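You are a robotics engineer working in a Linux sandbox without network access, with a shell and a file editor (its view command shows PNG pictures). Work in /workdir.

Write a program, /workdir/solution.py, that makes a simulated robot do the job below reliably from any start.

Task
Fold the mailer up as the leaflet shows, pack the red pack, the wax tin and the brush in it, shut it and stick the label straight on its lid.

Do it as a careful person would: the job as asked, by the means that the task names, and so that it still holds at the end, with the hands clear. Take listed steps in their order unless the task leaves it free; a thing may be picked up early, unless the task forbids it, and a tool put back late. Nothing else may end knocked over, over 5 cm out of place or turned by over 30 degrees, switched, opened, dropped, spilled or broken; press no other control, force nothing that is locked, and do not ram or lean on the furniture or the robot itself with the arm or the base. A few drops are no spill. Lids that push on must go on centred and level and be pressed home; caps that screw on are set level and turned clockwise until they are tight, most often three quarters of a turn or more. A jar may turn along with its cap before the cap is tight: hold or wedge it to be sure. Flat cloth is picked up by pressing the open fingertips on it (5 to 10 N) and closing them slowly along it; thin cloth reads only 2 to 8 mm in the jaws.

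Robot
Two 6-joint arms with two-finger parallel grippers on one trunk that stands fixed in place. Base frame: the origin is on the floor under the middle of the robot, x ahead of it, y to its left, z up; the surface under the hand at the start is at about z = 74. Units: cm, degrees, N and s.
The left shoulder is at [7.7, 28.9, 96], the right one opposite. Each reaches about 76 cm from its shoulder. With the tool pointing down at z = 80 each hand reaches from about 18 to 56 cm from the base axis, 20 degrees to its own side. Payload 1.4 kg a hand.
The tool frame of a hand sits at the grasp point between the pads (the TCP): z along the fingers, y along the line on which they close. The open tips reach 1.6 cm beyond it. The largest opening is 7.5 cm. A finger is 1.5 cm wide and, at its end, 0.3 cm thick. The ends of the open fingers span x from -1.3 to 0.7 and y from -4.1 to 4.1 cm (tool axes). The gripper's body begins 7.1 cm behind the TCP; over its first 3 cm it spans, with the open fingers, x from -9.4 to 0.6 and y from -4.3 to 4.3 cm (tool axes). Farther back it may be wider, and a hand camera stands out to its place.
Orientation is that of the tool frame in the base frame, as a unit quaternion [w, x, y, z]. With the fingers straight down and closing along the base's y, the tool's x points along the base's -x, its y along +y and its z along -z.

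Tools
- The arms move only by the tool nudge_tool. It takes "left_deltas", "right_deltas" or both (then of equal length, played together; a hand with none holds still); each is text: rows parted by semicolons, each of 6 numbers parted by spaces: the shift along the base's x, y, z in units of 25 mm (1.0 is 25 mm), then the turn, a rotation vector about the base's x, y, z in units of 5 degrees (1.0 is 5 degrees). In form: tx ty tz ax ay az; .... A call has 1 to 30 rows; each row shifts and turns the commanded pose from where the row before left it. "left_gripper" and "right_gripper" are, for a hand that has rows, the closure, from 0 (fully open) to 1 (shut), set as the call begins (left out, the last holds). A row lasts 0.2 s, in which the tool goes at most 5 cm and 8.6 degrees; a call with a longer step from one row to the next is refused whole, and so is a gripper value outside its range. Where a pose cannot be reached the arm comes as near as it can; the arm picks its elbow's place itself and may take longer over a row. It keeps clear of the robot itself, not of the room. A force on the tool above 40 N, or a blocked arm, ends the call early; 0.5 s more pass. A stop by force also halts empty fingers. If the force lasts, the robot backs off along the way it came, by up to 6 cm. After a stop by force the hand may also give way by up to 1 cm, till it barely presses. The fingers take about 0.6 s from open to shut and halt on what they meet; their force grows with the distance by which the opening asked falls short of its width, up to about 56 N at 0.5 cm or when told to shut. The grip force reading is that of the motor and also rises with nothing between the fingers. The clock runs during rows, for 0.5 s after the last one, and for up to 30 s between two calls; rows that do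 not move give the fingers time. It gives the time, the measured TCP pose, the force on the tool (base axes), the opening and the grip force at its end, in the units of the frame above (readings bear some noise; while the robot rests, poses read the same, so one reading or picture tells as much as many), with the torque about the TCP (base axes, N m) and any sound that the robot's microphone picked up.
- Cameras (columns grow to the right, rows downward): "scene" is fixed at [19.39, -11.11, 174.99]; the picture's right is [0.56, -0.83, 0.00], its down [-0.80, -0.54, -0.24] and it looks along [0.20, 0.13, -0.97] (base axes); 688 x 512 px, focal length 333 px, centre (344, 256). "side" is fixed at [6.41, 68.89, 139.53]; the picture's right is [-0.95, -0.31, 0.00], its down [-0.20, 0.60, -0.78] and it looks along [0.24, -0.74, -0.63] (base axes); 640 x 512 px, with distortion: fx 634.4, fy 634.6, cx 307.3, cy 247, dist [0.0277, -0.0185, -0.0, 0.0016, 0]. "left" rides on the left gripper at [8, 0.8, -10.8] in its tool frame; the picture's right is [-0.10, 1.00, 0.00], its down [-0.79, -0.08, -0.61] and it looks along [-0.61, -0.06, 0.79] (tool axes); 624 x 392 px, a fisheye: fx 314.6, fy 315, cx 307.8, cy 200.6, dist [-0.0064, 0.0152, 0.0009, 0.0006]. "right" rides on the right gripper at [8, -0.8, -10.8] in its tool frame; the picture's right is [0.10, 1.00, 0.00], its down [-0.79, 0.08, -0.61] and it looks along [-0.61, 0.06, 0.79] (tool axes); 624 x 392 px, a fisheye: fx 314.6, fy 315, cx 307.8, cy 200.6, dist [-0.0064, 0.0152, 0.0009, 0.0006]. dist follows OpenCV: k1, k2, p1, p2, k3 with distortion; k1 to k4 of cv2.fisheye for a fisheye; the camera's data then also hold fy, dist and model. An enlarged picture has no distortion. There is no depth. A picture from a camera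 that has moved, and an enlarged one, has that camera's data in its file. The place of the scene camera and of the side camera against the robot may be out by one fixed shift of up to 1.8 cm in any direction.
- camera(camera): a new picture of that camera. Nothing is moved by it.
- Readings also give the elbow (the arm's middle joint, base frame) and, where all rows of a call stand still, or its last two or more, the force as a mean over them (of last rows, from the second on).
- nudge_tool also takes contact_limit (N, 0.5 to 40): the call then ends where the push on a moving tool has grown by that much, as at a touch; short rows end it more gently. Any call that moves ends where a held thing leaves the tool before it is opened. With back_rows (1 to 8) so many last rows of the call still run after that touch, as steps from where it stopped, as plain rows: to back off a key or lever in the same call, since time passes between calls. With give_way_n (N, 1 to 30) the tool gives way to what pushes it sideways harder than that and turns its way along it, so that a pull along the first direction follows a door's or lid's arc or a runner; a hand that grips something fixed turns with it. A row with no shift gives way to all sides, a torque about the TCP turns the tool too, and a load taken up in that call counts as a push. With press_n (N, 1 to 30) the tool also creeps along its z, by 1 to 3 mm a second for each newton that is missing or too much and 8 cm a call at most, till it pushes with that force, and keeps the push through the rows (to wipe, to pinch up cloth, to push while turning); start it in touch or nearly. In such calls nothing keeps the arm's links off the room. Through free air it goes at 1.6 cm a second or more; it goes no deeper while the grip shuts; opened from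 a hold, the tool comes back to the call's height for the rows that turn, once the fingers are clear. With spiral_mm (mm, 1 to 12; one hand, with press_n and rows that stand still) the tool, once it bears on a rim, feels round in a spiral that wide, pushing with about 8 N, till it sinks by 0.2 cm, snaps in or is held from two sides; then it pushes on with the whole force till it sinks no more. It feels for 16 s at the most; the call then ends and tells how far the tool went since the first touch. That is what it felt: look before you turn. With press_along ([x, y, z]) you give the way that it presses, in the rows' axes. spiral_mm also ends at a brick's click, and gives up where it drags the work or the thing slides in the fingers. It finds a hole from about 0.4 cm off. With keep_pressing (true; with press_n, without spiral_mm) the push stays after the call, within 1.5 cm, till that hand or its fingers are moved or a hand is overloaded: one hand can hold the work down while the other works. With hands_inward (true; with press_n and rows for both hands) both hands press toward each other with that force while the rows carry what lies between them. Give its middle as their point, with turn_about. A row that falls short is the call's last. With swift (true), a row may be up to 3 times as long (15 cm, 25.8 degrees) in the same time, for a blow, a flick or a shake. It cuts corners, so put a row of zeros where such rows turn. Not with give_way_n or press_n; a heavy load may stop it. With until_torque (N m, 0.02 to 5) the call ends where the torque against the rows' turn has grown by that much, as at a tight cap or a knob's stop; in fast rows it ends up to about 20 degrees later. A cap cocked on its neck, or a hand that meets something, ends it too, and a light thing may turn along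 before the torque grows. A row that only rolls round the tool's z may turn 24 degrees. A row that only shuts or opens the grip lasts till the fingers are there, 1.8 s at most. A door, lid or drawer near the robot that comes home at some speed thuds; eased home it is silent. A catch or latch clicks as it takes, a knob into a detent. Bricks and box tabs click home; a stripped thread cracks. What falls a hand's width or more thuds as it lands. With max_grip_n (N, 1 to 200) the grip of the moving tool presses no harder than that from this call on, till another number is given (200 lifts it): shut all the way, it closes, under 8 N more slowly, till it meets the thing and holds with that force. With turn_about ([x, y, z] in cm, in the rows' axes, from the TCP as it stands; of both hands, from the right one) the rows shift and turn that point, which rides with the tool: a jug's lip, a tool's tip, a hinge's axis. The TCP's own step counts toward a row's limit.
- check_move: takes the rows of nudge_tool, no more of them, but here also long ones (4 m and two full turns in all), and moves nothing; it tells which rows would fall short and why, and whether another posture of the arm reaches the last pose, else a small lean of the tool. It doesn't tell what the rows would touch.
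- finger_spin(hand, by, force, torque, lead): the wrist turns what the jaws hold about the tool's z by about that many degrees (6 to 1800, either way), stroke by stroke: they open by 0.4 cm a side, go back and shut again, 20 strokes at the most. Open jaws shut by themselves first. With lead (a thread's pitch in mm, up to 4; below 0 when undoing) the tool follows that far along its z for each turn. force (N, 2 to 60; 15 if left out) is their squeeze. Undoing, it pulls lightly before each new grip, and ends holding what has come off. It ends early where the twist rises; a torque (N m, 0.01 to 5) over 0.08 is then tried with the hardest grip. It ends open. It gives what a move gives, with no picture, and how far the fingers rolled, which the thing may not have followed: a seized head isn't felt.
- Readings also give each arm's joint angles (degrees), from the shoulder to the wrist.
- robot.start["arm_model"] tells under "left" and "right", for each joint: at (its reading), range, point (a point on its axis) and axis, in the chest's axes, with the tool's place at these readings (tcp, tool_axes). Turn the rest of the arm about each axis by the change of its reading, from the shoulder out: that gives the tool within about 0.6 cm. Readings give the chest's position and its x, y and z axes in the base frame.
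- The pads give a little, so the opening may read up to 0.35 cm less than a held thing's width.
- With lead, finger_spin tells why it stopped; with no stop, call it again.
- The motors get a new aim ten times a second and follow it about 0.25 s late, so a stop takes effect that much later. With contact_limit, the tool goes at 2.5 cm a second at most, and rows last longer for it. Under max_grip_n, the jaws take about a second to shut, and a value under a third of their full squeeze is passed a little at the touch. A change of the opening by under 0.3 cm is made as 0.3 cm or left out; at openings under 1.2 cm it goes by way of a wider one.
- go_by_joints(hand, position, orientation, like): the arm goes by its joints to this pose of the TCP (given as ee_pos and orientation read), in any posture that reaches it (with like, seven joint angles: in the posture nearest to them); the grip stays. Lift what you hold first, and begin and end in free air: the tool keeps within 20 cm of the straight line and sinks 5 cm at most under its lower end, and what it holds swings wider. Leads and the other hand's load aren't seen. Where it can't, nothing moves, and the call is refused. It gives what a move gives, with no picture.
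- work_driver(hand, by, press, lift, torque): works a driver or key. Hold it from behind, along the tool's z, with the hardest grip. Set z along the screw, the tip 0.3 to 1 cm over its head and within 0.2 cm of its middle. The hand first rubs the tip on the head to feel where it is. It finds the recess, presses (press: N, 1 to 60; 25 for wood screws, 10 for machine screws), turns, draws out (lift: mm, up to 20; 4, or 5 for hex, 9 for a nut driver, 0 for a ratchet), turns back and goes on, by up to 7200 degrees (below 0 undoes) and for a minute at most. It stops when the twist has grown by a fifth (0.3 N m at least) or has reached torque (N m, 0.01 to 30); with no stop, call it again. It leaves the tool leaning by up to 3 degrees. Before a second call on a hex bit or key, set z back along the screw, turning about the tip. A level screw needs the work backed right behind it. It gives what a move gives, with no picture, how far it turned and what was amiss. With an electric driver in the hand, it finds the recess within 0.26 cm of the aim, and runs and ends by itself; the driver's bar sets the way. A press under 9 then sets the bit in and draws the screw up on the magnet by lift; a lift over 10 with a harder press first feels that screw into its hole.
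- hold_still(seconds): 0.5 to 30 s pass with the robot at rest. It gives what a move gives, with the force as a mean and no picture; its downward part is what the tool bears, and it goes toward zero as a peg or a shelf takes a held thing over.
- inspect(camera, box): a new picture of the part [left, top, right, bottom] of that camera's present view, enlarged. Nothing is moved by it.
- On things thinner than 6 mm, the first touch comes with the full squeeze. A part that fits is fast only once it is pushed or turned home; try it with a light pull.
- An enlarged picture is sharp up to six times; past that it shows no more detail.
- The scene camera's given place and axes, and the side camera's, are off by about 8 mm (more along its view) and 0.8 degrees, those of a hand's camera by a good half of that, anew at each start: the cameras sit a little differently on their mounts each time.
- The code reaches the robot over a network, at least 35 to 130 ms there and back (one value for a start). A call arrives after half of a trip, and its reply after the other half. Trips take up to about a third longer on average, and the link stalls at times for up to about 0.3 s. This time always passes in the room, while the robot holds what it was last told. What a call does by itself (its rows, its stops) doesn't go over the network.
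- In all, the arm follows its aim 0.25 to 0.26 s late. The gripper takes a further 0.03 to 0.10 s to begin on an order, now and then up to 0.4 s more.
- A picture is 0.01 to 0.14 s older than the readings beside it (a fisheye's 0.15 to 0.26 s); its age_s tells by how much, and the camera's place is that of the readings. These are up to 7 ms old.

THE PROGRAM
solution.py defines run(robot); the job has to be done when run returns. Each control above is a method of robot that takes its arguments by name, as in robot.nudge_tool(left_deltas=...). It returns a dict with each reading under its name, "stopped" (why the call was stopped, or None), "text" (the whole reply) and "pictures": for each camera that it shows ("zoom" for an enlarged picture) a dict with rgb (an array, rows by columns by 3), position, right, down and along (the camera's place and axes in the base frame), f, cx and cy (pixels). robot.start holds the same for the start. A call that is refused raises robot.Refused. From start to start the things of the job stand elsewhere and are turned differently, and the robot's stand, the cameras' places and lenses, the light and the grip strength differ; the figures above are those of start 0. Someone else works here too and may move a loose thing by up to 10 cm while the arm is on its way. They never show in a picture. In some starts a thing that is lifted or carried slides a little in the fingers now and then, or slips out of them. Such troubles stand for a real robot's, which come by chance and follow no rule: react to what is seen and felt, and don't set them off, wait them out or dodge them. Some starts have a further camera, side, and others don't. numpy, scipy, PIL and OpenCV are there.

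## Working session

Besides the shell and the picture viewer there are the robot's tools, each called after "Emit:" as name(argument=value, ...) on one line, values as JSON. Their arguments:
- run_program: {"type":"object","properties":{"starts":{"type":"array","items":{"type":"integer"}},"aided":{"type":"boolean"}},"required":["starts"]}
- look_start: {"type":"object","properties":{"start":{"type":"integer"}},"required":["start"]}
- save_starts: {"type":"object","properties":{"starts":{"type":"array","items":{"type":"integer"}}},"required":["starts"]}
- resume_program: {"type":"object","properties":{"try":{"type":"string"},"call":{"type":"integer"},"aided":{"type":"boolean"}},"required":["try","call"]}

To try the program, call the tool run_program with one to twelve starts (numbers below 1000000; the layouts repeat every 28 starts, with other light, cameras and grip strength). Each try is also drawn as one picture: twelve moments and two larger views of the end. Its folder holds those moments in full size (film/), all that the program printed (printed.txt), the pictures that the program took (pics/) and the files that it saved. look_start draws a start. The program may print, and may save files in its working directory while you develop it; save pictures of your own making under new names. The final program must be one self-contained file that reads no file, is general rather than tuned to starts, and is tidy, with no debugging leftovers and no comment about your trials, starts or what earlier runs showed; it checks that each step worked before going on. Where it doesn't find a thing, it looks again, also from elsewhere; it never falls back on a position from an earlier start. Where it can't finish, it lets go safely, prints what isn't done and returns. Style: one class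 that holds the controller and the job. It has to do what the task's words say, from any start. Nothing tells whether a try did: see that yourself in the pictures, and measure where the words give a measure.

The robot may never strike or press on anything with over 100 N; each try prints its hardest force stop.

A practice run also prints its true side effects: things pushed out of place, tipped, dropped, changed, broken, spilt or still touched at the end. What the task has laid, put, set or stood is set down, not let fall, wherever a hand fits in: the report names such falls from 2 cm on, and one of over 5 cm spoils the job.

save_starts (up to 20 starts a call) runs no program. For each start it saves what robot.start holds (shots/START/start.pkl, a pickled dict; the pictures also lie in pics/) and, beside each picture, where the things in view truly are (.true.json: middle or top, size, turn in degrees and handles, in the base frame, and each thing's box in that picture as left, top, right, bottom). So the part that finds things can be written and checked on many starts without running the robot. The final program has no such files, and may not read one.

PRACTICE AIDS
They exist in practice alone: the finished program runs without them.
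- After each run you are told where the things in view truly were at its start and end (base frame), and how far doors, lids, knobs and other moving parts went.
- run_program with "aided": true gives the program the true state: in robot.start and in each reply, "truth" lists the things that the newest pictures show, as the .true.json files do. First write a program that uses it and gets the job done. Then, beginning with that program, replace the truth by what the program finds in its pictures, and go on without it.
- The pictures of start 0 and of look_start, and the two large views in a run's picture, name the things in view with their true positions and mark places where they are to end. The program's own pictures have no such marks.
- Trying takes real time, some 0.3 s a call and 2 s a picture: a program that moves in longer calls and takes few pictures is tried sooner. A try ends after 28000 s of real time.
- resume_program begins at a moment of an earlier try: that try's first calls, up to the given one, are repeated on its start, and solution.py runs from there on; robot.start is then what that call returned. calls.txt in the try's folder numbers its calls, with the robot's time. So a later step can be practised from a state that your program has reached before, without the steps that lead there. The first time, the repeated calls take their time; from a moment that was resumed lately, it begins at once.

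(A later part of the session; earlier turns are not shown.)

```bash
cd /workdir; python3 -c "
import json,pickle,glob
for s in range(28):
    T={}
    for f in glob.glob(f'shots/{s}/pics/*.true.json'):
        d=json.load(open(f))
        d=d if isinstance(d,list) else d.get('things',d)
        for t in d: T[t['name']]=t
    st=pickle.load(open(f'shots/{s}/start.pkl','rb'))
    print(s, st['left_ee_pos'],st['right_ee_pos'],st['chest position'], list(st['pictures']), st['pictures']['scene']['position'])
    for n in T:
        if n.startswith('mailer ') : continue
        print('    ',{k:v for k,v in T[n].items() if k!='box'})
" | head -230
```

```text
0 [31.1, 11.51, 99.15] [32.73, -21.86, 97.97] [-0.01, -0.02, 95.99] ['scene', 'right', 'left', 'side'] [ 19.39 -11.11 174.99]
     {'name': 'mailer', 'centre': [31.3, 2.7, 74.1], 'size': [19.6, 11.3, 0.3], 'yaw': -82.0, 'tilt': 0, 'foot_top_z': [74.0, 74.3]}
     {'name': 'red pack', 'centre': [22.1, -24.4, 74.8], 'size': [4.5, 6.2, 1.7], 'yaw': 34.0, 'tilt': 0, 'foot_top_z': [74.0, 75.7]}
     {'name': 'wax tin', 'centre': [34.6, -27.1, 74.8], 'size': [5.0, 5.0, 1.7], 'yaw': -168.0, 'tilt': 0, 'foot_top_z': [74.0, 75.7]}
     {'name': 'brush', 'centre': [54.7, -16.7, 74.9], 'size': [3.4, 7.0, 1.8], 'yaw': -5.0, 'tilt': 0, 'foot_top_z': [74.0, 75.8]}
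     {'name': 'label', 'centre': [38.3, 32.6, 81.5], 'size': [5.0, 8.5, 0.0], 'yaw': -88.0, 'tilt': 0, 'foot_top_z': [81.4, 81.6]}
1 [27.19, 0.75, 95.69] [31.44, -36.17, 95.4] [0.01, 0.0, 95.99] ['scene', 'right', 'left', 'side'] [ 14.86  56.96 139.09]
     {'name': 'mailer', 'centre': [26.6, -4.7, 74.1], 'size': [19.6, 11.3, 0.3], 'yaw': -121.0, 'tilt': 0, 'foot_top_z': [74.0, 74.3]}
     {'name': 'red pack', 'centre': [24.3, -34.8, 74.8], 'size': [4.5, 6.2, 1.7], 'yaw': -85.0, 'tilt': 0, 'foot_top_z': [74.0, 75.7]}
     {'name': 'wax tin', 'centre': [34.0, -39.0, 74.8], 'size': [5.0, 5.0, 1.7], 'yaw': -96.0, 'tilt': 0, 'foot_top_z': [74.0, 75.7]}
     {'name': 'brush', 'centre': [49.6, -31.2, 74.9], 'size': [3.4, 7.0, 1.8], 'yaw': 109.0, 'tilt': 0, 'foot_top_z': [74.0, 75.8]}
     {'name': 'label', 'centre': [43.6, 18.7, 81.5], 'size': [5.0, 8.5, 0.0], 'yaw': -90.0, 'tilt': 0, 'foot_top_z': [81.4, 81.6]}
2 [33.25, 21.5, 95.43] [30.75, -12.42, 95.52] [0.0, 0.0, 96.0] ['scene', 'right', 'left', 'side'] [  6.12  -8.11 172.89]
     {'name': 'mailer', 'centre': [24.8, 12.3, 74.1], 'size': [19.6, 11.3, 0.3], 'yaw': -113.0, 'tilt': 0, 'foot_top_z': [74.0, 74.3]}
     {'name': 'red pack', 'centre': [29.4, -16.7, 74.8], 'size': [4.5, 6.2, 1.7], 'yaw': -43.0, 'tilt': 0, 'foot_top_z': [74.0, 75.7]}
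     {'name': 'wax tin', 'centre': [42.6, -23.7, 74.8], 'size': [5.0, 5.0, 1.7], 'yaw': 136.0, 'tilt': 0, 'foot_top_z': [74.0, 75.7]}
     {'name': 'brush', 'centre': [41.1, -14.4, 74.9], 'size': [3.4, 7.0, 1.8], 'yaw': -37.0, 'tilt': 0, 'foot_top_z': [74.0, 75.8]}
     {'name': 'label', 'centre': [39.7, 36.9, 81.5], 'size': [5.0, 8.5, 0.0], 'yaw': -61.0, 'tilt': 0, 'foot_top_z': [81.4, 81.6]}
3 [29.7, 15.69, 100.6] [30.55, -12.75, 100.5] [-0.01, -0.02, 95.99] ['scene', 'right', 'left', 'side'] [ 70.55  10.4  172.64]
     {'name': 'mailer', 'centre': [42.1, 8.6, 74.2], 'size': [19.6, 11.3, 0.3], 'yaw': -94.0, 'tilt': 0, 'foot_top_z': [74.0, 74.3]}
     {'name': 'red pack', 'centre': [34.1, -25.9, 74.8], 'size': [4.5, 6.2, 1.7], 'yaw': -70.0, 'tilt': 0, 'foot_top_z': [74.0, 75.7]}
     {'name': 'wax tin', 'centre': [60.7, -16.7, 74.8], 'size': [5.0, 5.0, 1.7], 'yaw': -27.0, 'tilt': 0, 'foot_top_z': [74.0, 75.7]}
     {'name': 'brush', 'centre': [45.8, -23.2, 74.9], 'size': [3.4, 7.0, 1.8], 'yaw': 109.0, 'tilt': 0, 'foot_top_z': [74.0, 75.8]}
     {'name': 'label', 'centre': [43.4, 37.8, 81.5], 'size': [5.0, 8.5, 0.0], 'yaw': -65.0, 'tilt': 0, 'foot_top_z': [81.4, 81.6]}
4 [31.5, 10.38, 95.53] [25.84, -47.23, 95.33] [0.02, -0.0, 95.99] ['scene', 'right', 'left', 'side'] [ 30.57  32.05 182.13]
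     {'name': 'mailer', 'centre': [38.9, 7.8, 74.1], 'size': [19.6, 11.3, 0.3], 'yaw': -74.0, 'tilt': 0, 'foot_top_z': [74.0, 74.3]}
     {'name': 'red pack', 'centre': [50.3, -21.3, 74.8], 'size': [4.5, 6.2, 1.7], 'yaw': -92.0, 'tilt': 0, 'foot_top_z': [74.0, 75.7]}
     {'name': 'wax tin', 'centre': [29.3, -23.0, 74.8], 'size': [5.0, 5.0, 1.7], 'yaw': 146.0, 'tilt': 0, 'foot_top_z': [74.0, 75.7]}
     {'name': 'brush', 'centre': [60.6, -28.9, 74.9], 'size': [3.4, 7.0, 1.8], 'yaw': 119.0, 'tilt': 0, 'foot_top_z': [74.0, 75.8]}
     {'name': 'label', 'centre': [44.7, 39.6, 81.5], 'size': [5.0, 8.5, 0.0], 'yaw': -124.0, 'tilt': 0, 'foot_top_z': [81.4, 81.6]}
5 [29.5, 15.69, 100.02] [27.72, -44.08, 98.82] [0.01, -0.01, 96.0] ['scene', 'right', 'left', 'side'] [  7.57 -18.22 174.35]
     {'name': 'mailer', 'centre': [29.3, 11.1, 74.1], 'size': [19.6, 11.3, 0.3], 'yaw': -94.0, 'tilt': 0, 'foot_top_z': [74.0, 74.3]}
     {'name': 'red pack', 'centre': [28.3, -23.1, 74.8], 'size': [4.5, 6.2, 1.7], 'yaw': 91.0, 'tilt': 0, 'foot_top_z': [74.0, 75.7]}
     {'name': 'wax tin', 'centre': [39.1, -20.2, 74.8], 'size': [5.0, 5.0, 1.7], 'yaw': -173.0, 'tilt': 0, 'foot_top_z': [74.0, 75.7]}
     {'name': 'brush', 'centre': [51.8, -11.4, 74.9], 'size': [3.4, 7.0, 1.8], 'yaw': 115.0, 'tilt': 0, 'foot_top_z': [74.0, 75.8]}
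     {'name': 'label', 'centre': [34.2, 45.2, 81.5], 'size': [5.0, 8.5, 0.0], 'yaw': -87.0, 'tilt': 0, 'foot_top_z': [81.4, 81.6]}
6 [31.9, 10.62, 98.17] [32.68, -22.03, 98.6] [0.0, -0.01, 96.0] ['scene', 'right', 'left', 'side'] [ 43.1   27.95 175.7 ]
     {'name': 'mailer', 'centre': [43.1, 3.5, 74.1], 'size': [19.6, 11.3, 0.3], 'yaw': -115.0, 'tilt': 0, 'foot_top_z': [74.0, 74.3]}
     {'name': 'red pack', 'centre': [37.4, -36.6, 74.8], 'size': [4.5, 6.2, 1.7], 'yaw': -68.0, 'tilt': 0, 'foot_top_z': [74.0, 75.7]}
     {'name': 'wax tin', 'centre': [61.2, -28.1, 74.8], 'size': [5.0, 5.0, 1.7], 'yaw': -71.0, 'tilt': 0, 'foot_top_z': [74.0, 75.7]}
     {'name': 'brush', 'centre': [52.3, -29.5, 74.9], 'size': [3.4, 7.0, 1.8], 'yaw': -58.0, 'tilt': 0, 'foot_top_z': [74.0, 75.8]}
     {'name': 'label', 'centre': [54.4, 32.4, 81.5], 'size': [5.0, 8.5, 0.0], 'yaw': -73.0, 'tilt': 0, 'foot_top_z': [81.4, 81.6]}
7 [28.75, 16.77, 99.06] [26.76, -4.88, 95.46] [-0.02, 0.01, 96.0] ['scene', 'right', 'left', 'side'] [ 22.2   -7.08 172.37]
     {'name': 'mailer', 'centre': [27.3, 12.0, 74.1], 'size': [19.6, 11.3, 0.3], 'yaw': -69.0, 'tilt': 0, 'foot_top_z': [74.0, 74.3]}
     {'name': 'red pack', 'centre': [26.2, -17.8, 74.8], 'size': [4.5, 6.2, 1.7], 'yaw': -140.0, 'tilt': 0, 'foot_top_z': [74.0, 75.7]}
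     {'name': 'wax tin', 'centre': [46.0, -5.3, 74.8], 'size': [5.0, 5.0, 1.7], 'yaw': 56.0, 'tilt': 0, 'foot_top_z': [74.0, 75.7]}
     {'name': 'brush', 'centre': [37.7, -17.4, 74.9], 'size': [3.4, 7.0, 1.8], 'yaw': -37.0, 'tilt': 0, 'foot_top_z': [74.0, 75.8]}
     {'name': 'label', 'centre': [43.2, 36.7, 81.5], 'size': [5.0, 8.5, 0.0], 'yaw': -67.0, 'tilt': 0, 'foot_top_z': [81.4, 81.6]}
8 [26.78, 3.73, 99.79] [24.78, -59.12, 95.66] [0.0, 0.0, 95.99] ['scene', 'right', 'left', 'side'] [ 46.43 -15.89 181.92]
     {'name': 'mailer', 'centre': [31.3, -2.1, 74.1], 'size': [19.6, 11.3, 0.3], 'yaw': -85.0, 'tilt': 0, 'foot_top_z': [74.0, 74.3]}
     {'name': 'red pack', 'centre': [41.9, -36.7, 74.8], 'size': [4.5, 6.2, 1.7], 'yaw': -30.0, 'tilt': 0, 'foot_top_z': [74.0, 75.7]}
     {'name': 'wax tin', 'centre': [25.7, -36.4, 74.8], 'size': [5.0, 5.0, 1.7], 'yaw': -136.0, 'tilt': 0, 'foot_top_z': [74.0, 75.7]}
     {'name': 'brush', 'centre': [49.5, -27.4, 74.9], 'size': [3.4, 7.0, 1.8], 'yaw': 27.0, 'tilt': 0, 'foot_top_z': [74.0, 75.8]}
     {'name': 'label', 'centre': [33.0, 30.7, 81.5], 'size': [5.0, 8.5, 0.0], 'yaw': -91.0, 'tilt': 0, 'foot_top_z': [81.4, 81.6]}
9 [31.27, 10.85, 95.57] [31.13, -11.76, 95.45] [0.01, 0.01, 96.01] ['scene', 'right', 'left', 'side'] [ 24.25 -19.15 174.12]
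     {'name': 'mailer', 'centre': [28.1, 9.2, 74.1], 'size': [19.6, 11.3, 0.3], 'yaw': -63.0, 'tilt': 0, 'foot_top_z': [74.0, 74.3]}
     {'name': 'red pack', 'centre': [43.7, -18.5, 74.8], 'size': [4.5, 6.2, 1.7], 'yaw': -157.0, 'tilt': 0, 'foot_top_z': [74.0, 75.7]}
     {'name': 'wax tin', 'centre': [27.8, -25.0, 74.8], 'size': [5.0, 5.0, 1.7], 'yaw': -5.0, 'tilt': 0, 'foot_top_z': [74.0, 75.7]}
     {'name': 'brush', 'centre': [49.6, -28.5, 74.9], 'size': [3.4, 7.0, 1.8], 'yaw': -167.0, 'tilt': 0, 'foot_top_z': [74.0, 75.8]}
     {'name': 'label', 'centre': [25.2, 37.0, 81.5], 'size': [5.0, 8.5, 0.0], 'yaw': -70.0, 'tilt': 0, 'foot_top_z': [81.4, 81.6]}
10 [32.07, 8.12, 95.57] [32.7, -21.92, 95.42] [-0.01, -0.0, 96.0] ['scene', 'right', 'left', 'side'] [ 30.57  29.9  215.9 ]
     {'name': 'mailer', 'centre': [37.6, 3.1, 74.1], 'size': [19.6, 11.3, 0.3], 'yaw': -97.0, 'tilt': 0, 'foot_top_z': [74.0, 74.3]}
     {'name': 'red pack', 'centre': [46.6, -30.0, 74.8], 'size': [4.5, 6.2, 1.7], 'yaw': 35.0, 'tilt': 0, 'foot_top_z': [74.0, 75.7]}
     {'name': 'wax tin', 'centre': [57.7, -20.4, 74.8], 'size': [5.0, 5.0, 1.7], 'yaw': 163.0, 'tilt': 0, 'foot_top_z': [74.0, 75.7]}
     {'name': 'brush', 'centre': [27.5, -32.6, 74.9], 'size': [3.4, 7.0, 1.8], 'yaw': 102.0, 'tilt': 0, 'foot_top_z': [74.0, 75.8]}
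     {'name': 'label', 'centre': [33.6, 40.3, 81.5], 'size': [5.0, 8.5, 0.0], 'yaw': -107.0, 'tilt': 0, 'foot_top_z': [81.4, 81.6]}
11 [31.26, 11.2, 95.5] [35.66, -16.59, 95.49] [-0.0, -0.0, 95.99] ['scene', 'right', 'left', 'side'] [ 53.02  31.45 181.54]
     {'name': 'mailer', 'centre': [40.7, 4.3, 74.1], 'size': [19.6, 11.3, 0.3], 'yaw': -89.0, 'tilt': 0, 'foot_top_z': [74.0, 74.3]}
     {'name': 'red pack', 'centre': [36.5, -25.7, 74.8], 'size': [4.5, 6.2, 1.7], 'yaw': -16.0, 'tilt': 0, 'foot_top_z': [74.0, 75.7]}
     {'name': 'wax tin', 'centre': [55.3, -17.1, 74.8], 'size': [5.0, 5.0, 1.7], 'yaw': 142.0, 'tilt': 0, 'foot_top_z': [74.0, 75.7]}
     {'name': 'brush', 'centre': [45.2, -26.0, 74.9], 'size': [3.4, 7.0, 1.8], 'yaw': 73.0, 'tilt': 0, 'foot_top_z': [74.0, 75.8]}
     {'name': 'label', 'centre': [39.4, 39.2, 81.5], 'size': [5.0, 8.5, 0.0], 'yaw': -87.0, 'tilt': 0, 'foot_top_z': [81.4, 81.6]}
12 [27.03, 4.47, 95.53] [32.59, -22.06, 97.42] [0.01, -0.01, 95.99] ['scene', 'right', 'left', 'side'] [ 41.24  13.52 178.79]
     {'name': 'mailer', 'centre': [35.5, -0.6, 74.1], 'size': [19.6, 11.3, 0.3], 'yaw': -96.0, 'tilt': 0, 'foot_top_z': [74.0, 74.3]}
     {'name': 'red pack', 'centre': [53.3, -36.0, 74.8], 'size': [4.5, 6.2, 1.7], 'yaw': 87.0, 'tilt': 0, 'foot_top_z': [74.0, 75.7]}
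     {'name': 'wax tin', 'centre': [35.0, -30.6, 74.8], 'size': [5.0, 5.0, 1.7], 'yaw': 83.0, 'tilt': 0, 'foot_top_z': [74.0, 75.7]}
     {'name': 'brush', 'centre': [65.3, -17.8, 74.9], 'size': [3.4, 7.0, 1.8], 'yaw': 82.0, 'tilt': 0, 'foot_top_z': [74.0, 75.8]}
     {'name': 'label', 'centre': [54.4, 34.5, 81.5], 'size': [5.0, 8.5, 0.0], 'yaw': -73.0, 'tilt': 0, 'foot_top_z': [81.4, 81.6]}
13 [31.79, 9.59, 95.5] [36.65, -27.65, 95.42] [0.0, -0.02, 96.01] ['scene', 'right', 'left', 'side'] [ 26.64 -26.72 174.8 ]
     {'name': 'mailer', 'centre': [38.2, 1.7, 74.1], 'size': [19.6, 11.3, 0.3], 'yaw': -63.0, 'tilt': 0, 'foot_top_z': [74.0, 74.3]}
     {'name': 'red pack', 'centre': [37.6, -28.2, 74.8], 'size': [4.5, 6.2, 1.7], 'yaw': 65.0, 'tilt': 0, 'foot_top_z': [74.0, 75.7]}
     {'name': 'wax tin', 'centre': [50.3, -29.4, 74.8], 'size': [5.0, 5.0, 1.7], 'yaw': -32.0, 'tilt': 0, 'foot_top_z': [74.0, 75.7]}
     {'name': 'brush', 'centre': [62.6, -26.1, 74.9], 'size': [3.4, 7.0, 1.8], 'yaw': 84.0, 'tilt': 0, 'foot_top_z': [74.0, 75.8]}
     {'name': 'label', 'centre': [56.5, 32.0, 81.5], 'size': [5.0, 8.5, 0.0], 'yaw': -54.0, 'tilt': 0, 'foot_top_z': [81.4, 81.6]}
14 [28.59, 17.48, 99.92] [32.1, -8.73, 95.44] [0.0, 0.02, 96.0] ['scene', 'right', 'left', 'side'] [  6.66  52.48 207.96]
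     {'name': 'mailer', 'centre': [27.2, 16.4, 74.1], 'size': [19.6, 11.3, 0.3], 'yaw': -111.0, 'tilt': 0, 'foot_top_z': [74.0, 74.3]}
     {'name': 'red pack', 'centre': [52.1, -19.0, 74.8], 'size': [4.5, 6.2, 1.7], 'yaw': 16.0, 'tilt': 0, 'foot_top_z': [74.0, 75.7]}
     {'name': 'wax tin', 'centre': [34.4, -13.0, 74.8], 'size': [5.0, 5.0, 1.7], 'yaw': -175.0, 'tilt': 0, 'foot_top_z': [74.0, 75.7]}
     {'name': 'brush', 'centre': [42.8, -9.8, 74.9], 'size': [3.4, 7.0, 1.8], 'yaw': -169.0, 'tilt': 0, 'foot_top_z': [74.0, 75.8]}
     {'name': 'label', 'centre': [32.1, 49.1, 81.5], 'size': [5.0, 8.5, 0.0], 'yaw': -57.0, 'tilt': 0, 'foot_top_z': [81.4, 81.6]}
15 [26.58, 5.23, 95.55] [27.94, -18.14, 100.26] [0.03, 0.0, 96.01] ['scene', 'right', 'left', 'side'] [ 62.81  13.8  169.87]
     {'name': 'mailer', 'centre': [33.9, -0.5, 74.1], 'size': [19.6, 11.3, 0.3], 'yaw': -86.0, 'tilt': 0, 'foot_top_z': [74.0, 74.3]}
     {'name': 'red pack', 'centre': [43.0, -28.2, 74.8], 'size': [4.5, 6.2, 1.7], 'yaw': 28.0, 'tilt': 0, 'foot_top_z': [74.0, 75.7]}
     {'name': 'wax tin', 'centre': [50.8, -22.3, 74.8], 'size': [5.0, 5.0, 1.7], 'yaw': -81.0, 'tilt': 0, 'foot_top_z': [74.0, 75.7]}
     {'name': 'brush', 'centre': [60.4, -20.0, 74.9], 'size': [3.4, 7.0, 1.8], 'yaw': 155.0, 'tilt': 0, 'foot_top_z': [74.0, 75.8]}
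     {'name': 'label', 'centre': [42.4, 31.6, 81.5], 'size': [5.0, 8.5, 0.0], 'yaw': -95.0, 'tilt': 0, 'foot_top_z': [81.4, 81.6]}
16 [26.71, 4.24, 98.19] [37.34, -25.78, 95.44] [-0.01, -0.01, 96.01] ['scene', 'right', 'left', 'side'] [ 58.64 -24.76 177.19]
     {'name': 'mailer', 'centre': [37.0, -2.8, 74.1], 'size': [19.6, 11.3, 0.3], 'yaw': -85.0, 'tilt': 0, 'foot_top_z': [74.0, 74.3]}
     {'name': 'red pack', 'centre': [53.8, -33.6, 74.8], 'size': [4.5, 6.2, 1.7], 'yaw': -20.0, 'tilt': 0, 'foot_top_z': [74.0, 75.7]}
     {'name': 'wax tin', 'centre': [41.9, -31.0, 74.8], 'size': [5.0, 5.0, 1.7], 'yaw': -118.0, 'tilt': 0, 'foot_top_z': [74.0, 75.7]}
     {'name': 'brush', 'centre': [43.6, -39.8, 74.9], 'size': [3.4, 7.0, 1.8], 'yaw': 23.0, 'tilt': 0, 'foot_top_z': [74.0, 75.8]}
     {'name': 'label', 'centre': [43.7, 33.6, 81.5], 'size': [5.0, 8.5, 0.0], 'yaw': -69.0, 'tilt': 0, 'foot_top_z': [81.4, 81.6]}
17 [30.04, 25.84, 100.75] [29.09, -41.86, 95.24] [-0.0, -0.0, 96.01] ['scene', 'right', 'left', 'side'] [ 29.98 -19.73 176.65]
     {'name': 'mailer', 'centre': [32.8, 17.3, 74.1], 'size': [19.6, 11.3, 0.3], 'yaw': -73.0, 'tilt': 0, 'foot_top_z': [74.0, 74.3]}
     {'name': 'red pack', 'centre': [42.9, -16.6, 74.8], 'size': [4.5, 6.2, 1.7], 'yaw': 66.0, 'tilt': 0, 'foot_top_z': [74.0, 75.7]}
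     {'name': 'wax tin', 'centre': [50.8, -2.6, 74.8], 'size': [5.0, 5.0, 1.7], 'yaw': -151.0, 'tilt': 0, 'foot_top_z': [74.0, 75.7]}
     {'name': 'brush', 'centre': [51.4, -17.9, 74.9], 'size': [3.4, 7.0, 1.8], 'yaw': 176.0, 'tilt': 0, 'foot_top_z': [74.0, 75.8]}
     {'name': 'label', 'centre': [46.1, 45.8, 81.5], 'size': [5.0, 8.5, 0.0], 'yaw': -92.0, 'tilt': 0, 'foot_top_z': [81.4, 81.6]}
18 [27.2, 2.21, 95.64] [27.91, -27.89, 95.37] [-0.01, 0.01, 96.01] ['scene', 'right', 'left', 'side'] [ 23.43  69.85 130.82]
     {'name': 'mailer', 'centre': [22.3, -2.9, 74.1], 'size': [19.6, 11.3, 0.3], 'yaw': -100.0, 'tilt': 0, 'foot_top_z': [74.0, 74.3]}
     {'name': 'red pack', 'centre': [41.8, -22.2, 74.8], 'size': [4.5, 6.2, 1.7], 'yaw': 131.0, 'tilt': 0, 'foot_top_z': [74.0, 75.7]}
     {'name': 'wax tin', 'centre': [30.6, -28.8, 74.8], 'size': [5.0, 5.0, 1.7], 'yaw': 38.0, 'tilt': 0, 'foot_top_z': [74.0, 75.7]}
     {'name': 'brush', 'centre': [40.4, -34.5, 74.9], 'size': [3.4, 7.0, 1.8], 'yaw': -9.0, 'tilt': 0, 'foot_top_z': [74.0, 75.8]}
     {'name': 'label', 'centre': [39.9, 27.7, 81.5], 'size': [5.0, 8.5, 0.0], 'yaw': -55.0, 'tilt': 0, 'foot_top_z': [81.4, 81.6]}
19 [35.68, 16.98, 95.47] [25.98, -8.09, 98.09] [-0.0, 0.01, 95.99] ['scene', 'right', 'left', 'side'] [ 19.1  -15.65 177.28]
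     {'name': 'mailer', 'centre': [30.0, 9.5, 74.1], 'size': [19.6, 11.3, 0.3], 'yaw': -110.0, 'tilt': 0, 'foot_top_z': [74.0, 74.3]}
     {'name': 'red pack', 'centre': [18.6, -20.8, 74.8], 'size': [4.5, 6.2, 1.7], 'yaw': -38.0, 'tilt': 0, 'foot_top_z': [74.0, 75.7]}
     {'name': 'wax tin', 'centre': [48.4, -14.6, 74.8], 'size': [5.0, 5.0, 1.7], 'yaw': -97.0, 'tilt': 0, 'foot_top_z': [74.0, 75.7]}
     {'name': 'brush', 'centre': [33.6, -24.1, 74.9], 'size': [3.4, 7.0, 1.8], 'yaw': -30.0, 'tilt': 0, 'foot_top_z': [74.0, 75.8]}
     {'name': 'label', 'centre': [26.1, 44.2, 81.5], 'size': [5.0, 8.5, 0.0], 'yaw': -85.0, 'tilt': 0, 'foot_top_z': [81.4, 81.6]}
20 [24.76, 11.25, 102.15] [31.75, -9.49, 95.42] [-0.0, 0.0, 96.01] ['scene', 'right', 'left', 'side'] [ 31.12  30.43 176.07]
     {'name': 'mailer', 'centre': [37.8, 13.5, 74.1], 'size': [19.6, 11.3, 0.3], 'yaw': -96.0, 'tilt': 0, 'foot_top_z': [74.0, 74.3]}
     {'name': 'red pack', 'centre': [40.6, -23.8, 74.8], 'size': [4.5, 6.2, 1.7], 'yaw': 87.0, 'tilt': 0, 'foot_top_z': [74.0, 75.7]}
     {'name': 'wax tin', 'centre': [25.3, -16.5, 74.8], 'size': [5.0, 5.0, 1.7], 'yaw': 71.0, 'tilt': 0, 'foot_top_z': [74.0, 75.7]}
     {'name': 'brush', 'centre': [52.8, -10.7, 74.9], 'size': [3.4, 7.0, 1.8], 'yaw': 165.0, 'tilt': 0, 'foot_top_z': [74.0, 75.8]}
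     {'name': 'label', 'centre': [47.8, 43.6, 81.5], 'size': [5.0, 8.5, 0.0], 'yaw': -81.0, 'tilt': 0, 'foot_top_z': [81.4, 81.6]}
21 [31.76, 10.66, 95.4] [34.95, -17.98, 95.46] [-0.01, 0.01, 96.01] ['scene', 'right', 'left', 'side'] [ 21.29  13.93 179.31]
     {'name': 'mailer', 'centre': [37.6, 8.9, 74.1], 'size': [19.6, 11.3, 0.3], 'yaw': -116.0, 'tilt': 0, 'foot_top_z': [74.0, 74.3]}
     {'name': 'red pack', 'centre': [53.5, -22.2, 74.8], 'size': [4.5, 6.2, 1.7], 'yaw': 12.0, 'tilt': 0, 'foot_top_z': [74.0, 75.7]}
     {'name': 'wax tin', 'centre': [36.9, -20.5, 74.8], 'size': [5.0, 5.0, 1.7], 'yaw': -5.0, 'tilt': 0, 'foot_top_z': [74.0, 75.7]}
     {'name': 'brush', 'centre': [25.3, -22.8, 74.9], 'size': [3.4, 7.0, 1.8], 'yaw': 103.0, 'tilt': 0, 'foot_top_z': [74.0, 75.8]}
     {'name': 'label', 'centre': [49.2, 37.7, 81.5], 'size': [5.0, 8.5, 0.0], 'yaw': -97.0, 'tilt': 0, 'foot_top_z': [81.4, 81.6]}
22 [29.74, 15.1, 101.2] [27.5, -45.05, 100.17] [-0.01, -0.01, 96.0] ['scene', 'right', 'left', 'side'] [ 15.12 -18.28 178.75]
     {'name': 'mailer', 'centre': [31.2, 8.6, 74.1], 'size': [19.6, 11.3, 0.3], 'yaw': -83.0, 'tilt': 0, 'foot_top_z': [74.0, 74.3]}
     {'name': 'red pack', 'centre': [46.2, -12.9, 74.8], 'size': [4.5, 6.2, 1.7], 'yaw': 59.0, 'tilt': 0, 'foot_top_z': [74.0, 75.7]}
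     {'name': 'wax tin', 'centre': [41.7, -23.3, 74.8], 'size': [5.0, 5.0, 1.7], 'yaw': -41.0, 'tilt': 0, 'foot_top_z': [74.0, 75.7]}
     {'name': 'brush', 'centre': [66.6, -11.0, 74.9], 'size': [3.4, 7.0, 1.8], 'yaw': 88.0, 'tilt': 0, 'foot_top_z': [74.0, 75.8]}
     {'name': 'label', 'centre': [38.3, 40.2, 81.5], 'size': [5.0, 8.5, 0.0], 'yaw': -92.0, 'tilt': 0, 'foot_top_z': [81.4, 81.6]}
23 [30.26, 14.03, 101.41] [30.5, -12.9, 95.45] [0.02, -0.0, 96.0] ['scene', 'right', 'left', 'side'] [ 23.37 -25.64 175.29]
     {'name': 'mailer', 'centre': [29.3, 5.1, 74.1], 'size': [19.6, 11.3, 0.3], 'yaw': -56.0, 'tilt': 0, 'foot_top_z': [74.0, 74.3]}
     {'name': 'red pack', 'centre': [31.7, -28.8, 74.8], 'size': [4.5, 6.2, 1.7], 'yaw': -30.0, 'tilt': 0, 'foot_top_z': [74.0, 75.7]}
     {'name': 'wax tin', 'centre': [52.6, -10.0, 74.8], 'size': [5.0, 5.0, 1.7], 'yaw': 54.0, 'tilt': 0, 'foot_top_z': [74.0, 75.7]}
     {'name': 'brush', 'centre': [52.7, -21.7, 74.9], 'size': [3.4, 7.0, 1.8], 'yaw': 120.0, 'tilt': 0, 'foot_top_z': [74.0, 75.8]}
     {'name': 'label', 'centre': [29.0, 35.7, 81.5], 'size': [5.0, 8.5, 0.0], 'yaw': -79.0, 'tilt': 0, 'foot_top_z': [81.4, 81.6]}
24 [25.87, 8.11, 101.32] [28.67, -16.96, 98.83] [-0.01, -0.0, 96.01] ['scene', 'right', 'left', 'side'] [ 38.09  39.87 168.62]
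     {'name': 'mailer', 'centre': [29.9, 1.1, 74.1], 'size': [19.6, 11.3, 0.3], 'yaw': -86.0, 'tilt': 0, 'foot_top_z': [74.0, 74.3]}
     {'name': 'red pack', 'centre': [40.4, -26.3, 74.8], 'size': [4.5, 6.2, 1.7], 'yaw': 82.0, 'tilt': 0, 'foot_top_z': [74.0, 75.7]}
     {'name': 'wax tin', 'centre': [48.4, -21.0, 74.8], 'size': [5.0, 5.0, 1.7], 'yaw': -97.0, 'tilt': 0, 'foot_top_z': [74.0, 75.7]}
     {'name': 'brush', 'centre': [62.2, -14.6, 74.9], 'size': [3.4, 7.0, 1.8], 'yaw': 41.0, 'tilt': 0, 'foot_top_z': [74.0, 75.8]}
     {'name': 'label', 'centre': [48.5, 38.0, 81.5], 'size': [5.0, 8.5, 0.0], 'yaw': -58.0, 'tilt': 0, 'foot_top_z': [81.4, 81.6]}
25 [32.7, 7.7, 95.5] [31.81, -23.23, 95.36] [0.01, -0.01, 96.0] ['scene', 'right', 'left', 'side'] [  3.02 -11.39 214.3 ]
     {'name': 'mailer', 'centre': [27.3, 3.5, 74.1], 'size': [19.6, 11.3, 0.3], 'yaw': -103.0, 'tilt': 0, 'foot_top_z': [74.0, 74.3]}
     {'name': 'red pack', 'centre': [27.8, -27.4, 74.8], 'size': [4.5, 6.2, 1.7], 'yaw': 45.0, 'tilt': 0, 'foot_top_z': [74.0, 75.7]}
     {'name': 'wax tin', 'centre': [50.4, -20.5, 74.8], 'size': [5.0, 5.0, 1.7], 'yaw': 153.0, 'tilt': 0, 'foot_top_z': [74.0, 75.7]}
     {'name': 'brush', 'centre': [34.1, -39.7, 74.9], 'size': [3.4, 7.0, 1.8], 'yaw': -15.0, 'tilt': 0, 'foot_top_z': [74.0, 75.8]}
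     {'name': 'label', 'centre': [40.8, 32.8, 81.5], 'size': [5.0, 8.5, 0.0], 'yaw': -113.0, 'tilt': 0, 'foot_top_z': [81.4, 81.6]}
26 [32.57, 8.39, 95.4] [36.07, -22.66, 95.49] [0.02, 0.0, 96.0] ['scene', 'right', 'left', 'side'] [ 16.93   0.85 217.13]
     {'name': 'mailer', 'centre': [32.8, -0.8, 74.1], 'size': [19.6, 11.3, 0.3], 'yaw': -68.0, 'tilt': 0, 'foot_top_z': [74.0, 74.3]}
     {'name': 'red pack', 'centre': [28.3, -28.5, 74.8], 'size': [4.5, 6.2, 1.7], 'yaw': 61.0, 'tilt': 0, 'foot_top_z': [74.0, 75.7]}
     {'name': 'wax tin', 'centre': [61.6, -11.3, 74.8], 'size': [5.0, 5.0, 1.7], 'yaw': -90.0, 'tilt': 0, 'foot_top_z': [74.0, 75.7]}
     {'name': 'brush', 'centre': [53.3, -14.6, 74.9], 'size': [3.4, 7.0, 1.8], 'yaw': -59.0, 'tilt': 0, 'foot_top_z': [74.0, 75.8]}
     {'name': 'label', 'centre': [53.6, 35.7, 81.5], 'size': [5.0, 8.5, 0.0], 'yaw': -109.0, 'tilt': 0, 'foot_top_z': [81.4, 81.6]}
27 [26.44, 6.05, 95.6] [37.16, -30.98, 95.52] [-0.0, -0.01, 96.01] ['scene', 'right', 'left', 'side'] [ 20.92  -1.71 175.9 ]
     {'name': 'mailer', 'centre': [22.6, -0.6, 74.1], 'size': [19.6, 11.3, 0.3], 'yaw': -102.0, 'tilt': 0, 'foot_top_z': [74.0, 74.3]}
     {'name': 'red pack', 'centre': [35.1, -27.8, 74.8], 'size': [4.5, 6.2, 1.7], 'yaw': -4.0, 'tilt': 0, 'foot_top_z': [74.0, 75.7]}
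     {'name': 'wax tin', 'centre': [53.1, -28.6, 74.8], 'size': [5.0, 5.0, 1.7], 'yaw': 108.0, 'tilt': 0, 'foot_top_z': [74.0, 75.7]}
     {'name': 'brush', 'centre': [49.2, -19.1, 74.9], 'size': [3.4, 7.0, 1.8], 'yaw': 30.0, 'tilt': 0, 'foot_top_z': [74.0, 75.8]}
     {'name': 'label', 'centre': [40.6, 26.7, 81.5], 'size': [5.0, 8.5, 0.0], 'yaw': -72.0, 'tilt': 0, 'foot_top_z': [81.4, 81.6]}
```

```bash
cd /workdir; mkdir -p tmp; python3 -c "
from PIL import Image
for k in range(0,28,12):
  for cam in ['scene']:
    ims=[Image.open(f'shots/{s}/pics/000_{cam}.png') for s in range(k,min(28,k+12))]
    print([i.size for i in ims])
    W,H=500,375
    M=Image.new('RGB',(W*4,H*3))
    for i,im in enumerate(ims): M.paste(im.resize((W,H)),(i%4*W,i//4*H))
    M.save(f'tmp/m_{cam}_{k}.png')
"
python3 -c "
import json,glob
for s in [0,3,4,10]:
    T={}
    for f in glob.glob(f'shots/{s}/pics/*.true.json'):
        for t in json.load(open(f))['things']: T[t['name']]=t
    print(s)
    for n in sorted(T): print('    ',{k:v for k,v in T[n].items() if k!='box'})
" | cut -c1-260 | head -60
```

```text
[(688, 512), (688, 512), (688, 512), (688, 512), (688, 512), (688, 512), (688, 512), (688, 512), (688, 512), (688, 512), (688, 512), (688, 512)]
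[(688, 512), (688, 512), (688, 512), (688, 512), (688, 512), (688, 512), (688, 512), (688, 512), (688, 512), (688, 512), (688, 512), (688, 512)]
[(688, 512), (688, 512), (688, 512), (688, 512)]
0
     {'name': 'brush', 'centre': [54.7, -16.7, 74.9], 'size': [3.4, 7.0, 1.8], 'yaw': -5.0, 'tilt': 0, 'foot_top_z': [74.0, 75.8]}
     {'name': 'label', 'centre': [38.3, 32.6, 81.5], 'size': [5.0, 8.5, 0.0], 'yaw': -88.0, 'tilt': 0, 'foot_top_z': [81.4, 81.6]}
     {'name': 'mailer', 'centre': [31.3, 2.7, 74.1], 'size': [19.6, 11.3, 0.3], 'yaw': -82.0, 'tilt': 0, 'foot_top_z': [74.0, 74.3]}
     {'name': 'mailer back wall', 'centre': [40.1, 3.9, 74.1], 'moves': 'turns', 'axis': [0.14, -0.99, 0.0], 'pivot': [36.9, 3.5, 74.1], 'now': -0.0, 'shut_open': [90.0, 0.0]}
     {'name': 'mailer inside', 'top': [31.7, 2.7, 74.3], 'size': [15.2, 8.6], 'yaw': -82.0}
     {'name': 'mailer left back ear', 'centre': [38.2, 15.8, 74.1], 'handles': [[37.6, 17.6, 74.1]], 'moves': 'turns', 'axis': [0.99, 0.14, 0.0], 'pivot': [38.8, 13.3, 74.1], 'now': 0.0, 'shut_open': [90.0, 0.0]}
     {'name': 'mailer left front ear', 'centre': [21.1, 13.3, 74.1], 'handles': [[21.2, 15.3, 74.1]], 'moves': 'turns', 'axis': [0.99, 0.14, 0.0], 'pivot': [21.2, 10.8, 74.1], 'now': -0.0, 'shut_open': [90.0, 0.0]}
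     {'name': 'mailer left inner wall', 'centre': [28.6, 22.4, 74.1], 'handles': [[28.2, 24.7, 74.1]], 'moves': 'turns', 'axis': [0.99, 0.14, 0.0], 'pivot': [29.0, 19.3, 74.1], 'now': 0.0, 'shut_open': [90.0, 0.0]}
     {'name': 'mailer left outer wall', 'centre': [29.5, 15.6, 74.1], 'moves': 'turns', 'axis': [0.99, 0.14, 0.0], 'pivot': [30.0, 12.4, 74.1], 'now': -0.0, 'shut_open': [90.0, 0.0]}
     {'name': 'mailer left wall top', 'centre': [29.0, 19.0, 74.1], 'moves': 'turns', 'axis': [0.99, 0.14, 0.0], 'pivot': [29.1, 18.6, 74.1], 'now': 0.0, 'shut_open': [90.0, 0.0]}
     {'name': 'mailer right front ear', 'centre': [24.4, -10.4, 74.1], 'handles': [[25.1, -12.3, 74.1]], 'moves': 'turns', 'axis': [-0.99, -0.14, 0.0], 'pivot': [23.9, -8.0, 74.1], 'now': -0.0, 'shut_open': [90.0, 0.0]}
     {'name': 'mailer right inner wall', 'centre': [34.1, -17.0, 74.1], 'handles': [[34.4, -19.3, 74.1]], 'moves': 'turns', 'axis': [-0.99, -0.14, 0.0], 'pivot': [33.7, -14.0, 74.1], 'now': 0.0, 'shut_open': [90.0, 0.0]}
     {'name': 'mailer right outer wall', 'centre': [33.1, -10.2, 74.1], 'moves': 'turns', 'axis': [-0.99, -0.14, 0.0], 'pivot': [32.7, -7.1, 74.1], 'now': -0.0, 'shut_open': [90.0, 0.0]}
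     {'name': 'mailer right wall top', 'centre': [33.6, -13.6, 74.1], 'moves': 'turns', 'axis': [-0.99, -0.14, 0.0], 'pivot': [33.6, -13.3, 74.1], 'now': 0.0, 'shut_open': [90.0, 0.0]}
     {'name': 'red pack', 'centre': [22.1, -24.4, 74.8], 'size': [4.5, 6.2, 1.7], 'yaw': 34.0, 'tilt': 0, 'foot_top_z': [74.0, 75.7]}
     {'name': 'wax tin', 'centre': [34.6, -27.1, 74.8], 'size': [5.0, 5.0, 1.7], 'yaw': -168.0, 'tilt': 0, 'foot_top_z': [74.0, 75.7]}
3
     {'name': 'brush', 'centre': [45.8, -23.2, 74.9], 'size': [3.4, 7.0, 1.8], 'yaw': 109.0, 'tilt': 0, 'foot_top_z': [74.0, 75.8]}
     {'name': 'label', 'centre': [43.4, 37.8, 81.5], 'size': [5.0, 8.5, 0.0], 'yaw': -65.0, 'tilt': 0, 'foot_top_z': [81.4, 81.6]}
     {'name': 'mailer', 'centre': [42.1, 8.6, 74.2], 'size': [19.6, 11.3, 0.3], 'yaw': -94.0, 'tilt': 0, 'foot_top_z': [74.0, 74.3]}
     {'name': 'mailer front wall', 'centre': [33.3, 9.3, 74.2], 'moves': 'turns', 'axis': [0.08, 1.0, 0.0], 'pivot': [36.4, 9.0, 74.2], 'now': 0.0, 'shut_open': [90.0, 0.0]}
     {'name': 'mailer inside', 'top': [42.5, 8.6, 74.3], 'size': [15.2, 8.6], 'yaw': -94.0}
     {'name': 'mailer left front ear', 'centre': [34.3, 21.2, 74.2], 'handles': [[34.9, 23.1, 74.2]], 'moves': 'turns', 'axis': [1.0, -0.08, 0.0], 'pivot': [33.9, 18.7, 74.2], 'now': -0.0, 'shut_open': [90.0, 0.0]}
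     {'name': 'mailer left inner wall', 'centre': [43.6, 28.5, 74.2], 'handles': [[43.8, 30.8, 74.2]], 'moves': 'turns', 'axis': [1.0, -0.08, 0.0], 'pivot': [43.3, 25.4, 74.2], 'now': 0.0, 'shut_open': [90.0, 0.0]}
     {'name': 'mailer left outer wall', 'centre': [43.1, 21.6, 74.2], 'moves': 'turns', 'axis': [1.0, -0.08, 0.0], 'pivot': [42.8, 18.4, 74.2], 'now': -0.0, 'shut_open': [90.0, 0.0]}
     {'name': 'mailer left wall top', 'centre': [43.3, 25.1, 74.2], 'moves': 'turns', 'axis': [1.0, -0.08, 0.0], 'pivot': [43.3, 24.7, 74.2], 'now': 0.0, 'shut_open': [90.0, 0.0]}
     {'name': 'mailer right back ear', 'centre': [49.8, -4.0, 74.1], 'handles': [[49.3, -5.9, 74.1]], 'moves': 'turns', 'axis': [-1.0, 0.08, 0.0], 'pivot': [50.2, -1.5, 74.1], 'now': 0.0, 'shut_open': [90.0, 0.0]}
     {'name': 'mailer right front ear', 'centre': [32.5, -2.7, 74.2], 'handles': [[32.8, -4.7, 74.2]], 'moves': 'turns', 'axis': [-1.0, 0.08, 0.0], 'pivot': [32.5, -0.2, 74.2], 'now': -0.0, 'shut_open': [90.0, 0.0]}
     {'name': 'mailer right inner wall', 'centre': [40.6, -11.2, 74.2], 'handles': [[40.4, -13.6, 74.2]], 'moves': 'turns', 'axis': [-1.0, 0.08, 0.0], 'pivot': [40.8, -8.1, 74.2], 'now': 0.0, 'shut_open': [90.0, 0.0]}
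     {'name': 'mailer right outer wall', 'centre': [41.1, -4.3, 74.2], 'moves': 'turns', 'axis': [-1.0, 0.08, 0.0], 'pivot': [41.3, -1.2, 74.2], 'now': -0.0, 'shut_open': [90.0, 0.0]}
     {'name': 'mailer right wall top', 'centre': [40.8, -7.8, 74.2], 'moves': 'turns', 'axis': [-1.0, 0.08, 0.0], 'pivot': [40.9, -7.5, 74.2], 'now': 0.0, 'shut_open': [90.0, 0.0]}
     {'name': 'red pack', 'centre': [34.1, -25.9, 74.8], 'size': [4.5, 6.2, 1.7], 'yaw': -70.0, 'tilt': 0, 'foot_top_z': [74.0, 75.7]}
     {'name': 'wax tin', 'centre': [60.7, -16.7, 74.8], 'size': [5.0, 5.0, 1.7], 'yaw': -27.0, 'tilt': 0, 'foot_top_z': [74.0, 75.7]}
4
     {'name': 'brush', 'centre': [60.6, -28.9, 74.9], 'size': [3.4, 7.0, 1.8], 'yaw': 119.0, 'tilt': 0, 'foot_top_z': [74.0, 75.8]}
     {'name': 'label', 'centre': [44.7, 39.6, 81.5], 'size': [5.0, 8.5, 0.0], 'yaw': -124.0, 'tilt': 0, 'foot_top_z': [81.4, 81.6]}
     {'name': 'mailer', 'centre': [38.9, 7.8, 74.1], 'size': [19.6, 11.3, 0.3], 'yaw': -74.0, 'tilt': 0, 'foot_top_z': [74.0, 74.3]}
     {'name': 'mailer back wall', 'centre': [47.4, 10.2, 74.1], 'moves': 'turns', 'axis': [0.27, -0.96, 0.0], 'pivot': [44.3, 9.3, 74.1], 'now': -0.0, 'shut_open': [90.0, 0.0]}
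     {'name': 'mailer front wall', 'centre': [30.4, 5.4, 74.1], 'moves': 'turns', 'axis': [-0.27, 0.96, 0.0], 'pivot': [33.4, 6.2, 74.1], 'now': 0.0, 'shut_open': [90.0, 0.0]}
     {'name': 'mailer inside', 'top': [39.3, 7.9, 74.3], 'size': [15.2, 8.6], 'yaw': -74.0}
     {'name': 'mailer left back ear', 'centre': [43.9, 21.7, 74.1], 'handles': [[43.0, 23.4, 74.1]], 'moves': 'turns', 'axis': [0.96, 0.27, 0.0], 'pivot': [44.8, 19.3, 74.1], 'now': 0.0, 'shut_open': [90.0, 0.0]}
     {'name': 'mailer left front ear', 'centre': [27.3, 16.9, 74.1], 'handles': [[27.1, 18.9, 74.1]], 'moves': 'turns', 'axis': [0.96, 0.27, 0.0], 'pivot': [27.8, 14.5, 74.1], 'now': -0.0, 'shut_open': [90.0, 0.0]}
     {'name': 'mailer left inner wall', 'centre': [33.5, 26.9, 74.1], 'handles': [[32.8, 29.2, 74.1]], 'moves': 'turns', 'axis': [0.96, 0.27, 0.0], 'pivot': [34.3, 23.9, 74.1], 'now': 0.0, 'shut_open': [90.0, 0.0]}
     {'name': 'mailer left outer wall', 'centre': [35.3, 20.3, 74.1], 'moves': 'turns', 'axis': [0.96, 0.27, 0.0], 'pivot': [36.2, 17.2, 74.1], 'now': -0.0, 'shut_open': [90.0, 0.0]}
     {'name': 'mailer left wall top', 'centre': [34.4, 23.6, 74.1], 'moves': 'turns', 'axis': [0.96, 0.27, 0.0], 'pivot': [34.5, 23.3, 74.1], 'now': 0.0, 'shut_open': [90.0, 0.0]}
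     {'name': 'mailer right front ear', 'centre': [33.8, -6.1, 74.1], 'handles': [[34.7, -7.9, 74.1]], 'moves': 'turns', 'axis': [-0.96, -0.27, 0.0], 'pivot': [32.9, -3.8, 74.1], 'now': -0.0, 'shut_open': [90.0, 0.0]}
     {'name': 'mailer right outer wall', 'centre': [42.4, -4.7, 74.1], 'moves': 'turns', 'axis': [-0.96, -0.27, 0.0], 'pivot': [41.6, -1.7, 74.1], 'now': -0.0, 'shut_open': [90.0, 0.0]}
     {'name': 'mailer right wall top', 'centre': [43.4, -8.1, 74.1], 'moves': 'turns', 'axis': [-0.96, -0.27, 0.0], 'pivot': [43.3, -7.7, 74.1], 'now': 0.0, 'shut_open': [90.0, 0.0]}
     {'name': 'red pack', 'centre': [50.3, -21.3, 74.8], 'size': [4.5, 6.2, 1.7], 'yaw': -92.0, 'tilt': 0, 'foot_top_z': [74.0, 75.7]}
     {'name': 'wax tin', 'centre': [29.3, -23.0, 74.8], 'size': [5.0, 5.0, 1.7], 'yaw': 146.0, 'tilt': 0, 'foot_top_z': [74.0, 75.7]}
10
     {'name': 'brush', 'centre': [27.5, -32.6, 74.9], 'size': [3.4, 7.0, 1.8], 'yaw': 102.0, 'tilt': 0, 'foot_top_z': [74.0, 75.8]}
     {'name': 'label', 'centre': [33.6, 40.3, 81.5], 'size': [5.0, 8.5, 0.0], 'yaw': -107.0, 'tilt': 0, 'foot_top_z': [81.4, 81.6]}
     {'name': 'mailer', 'centre': [37.6, 3.1, 74.1], 'size': [19.6, 11.3, 0.3], 'yaw': -97.0, 'tilt': 0, 'foot_top_z': [74.0, 74.3]}
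     {'name': 'mailer back wall', 'centre': [46.3, 2.0, 74.1], 'moves': 'turns', 'axis': [-0.12, -0.99, 0.0], 'pivot': [43.2, 2.4, 74.1], 'now': -0.0, 'shut_open': [90.0, 0.0]}
     {'name': 'mailer front wall', 'centre': [28.9, 4.1, 74.1], 'moves': 'turns', 'axis': [0.12, 0.99, 0.0], 'pivot': [32.0, 3.7, 74.1], 'now': 0.0, 'shut_open': [90.0, 0.0]}
     {'name': 'mailer inside', 'top': [38.0, 3.0, 74.3], 'size': [15.2, 8.6], 'yaw': -97.0}
     {'name': 'mailer left back ear', 'centre': [47.6, 13.9, 74.1], 'handles': [[47.5, 15.9, 74.1]], 'moves': 'turns', 'axis': [0.99, -0.12, 0.0], 'pivot': [47.5, 11.4, 74.1], 'now': 0.0, 'shut_open': [90.0, 0.0]}
     {'name': 'mailer left front ear', 'centre': [30.4, 16.0, 74.1], 'handles': [[31.0, 17.9, 74.1]], 'moves': 'turns', 'axis': [0.99, -0.12, 0.0], 'pivot': [29.9, 13.6, 74.1], 'now': -0.0, 'shut_open': [90.0, 0.0]}
```

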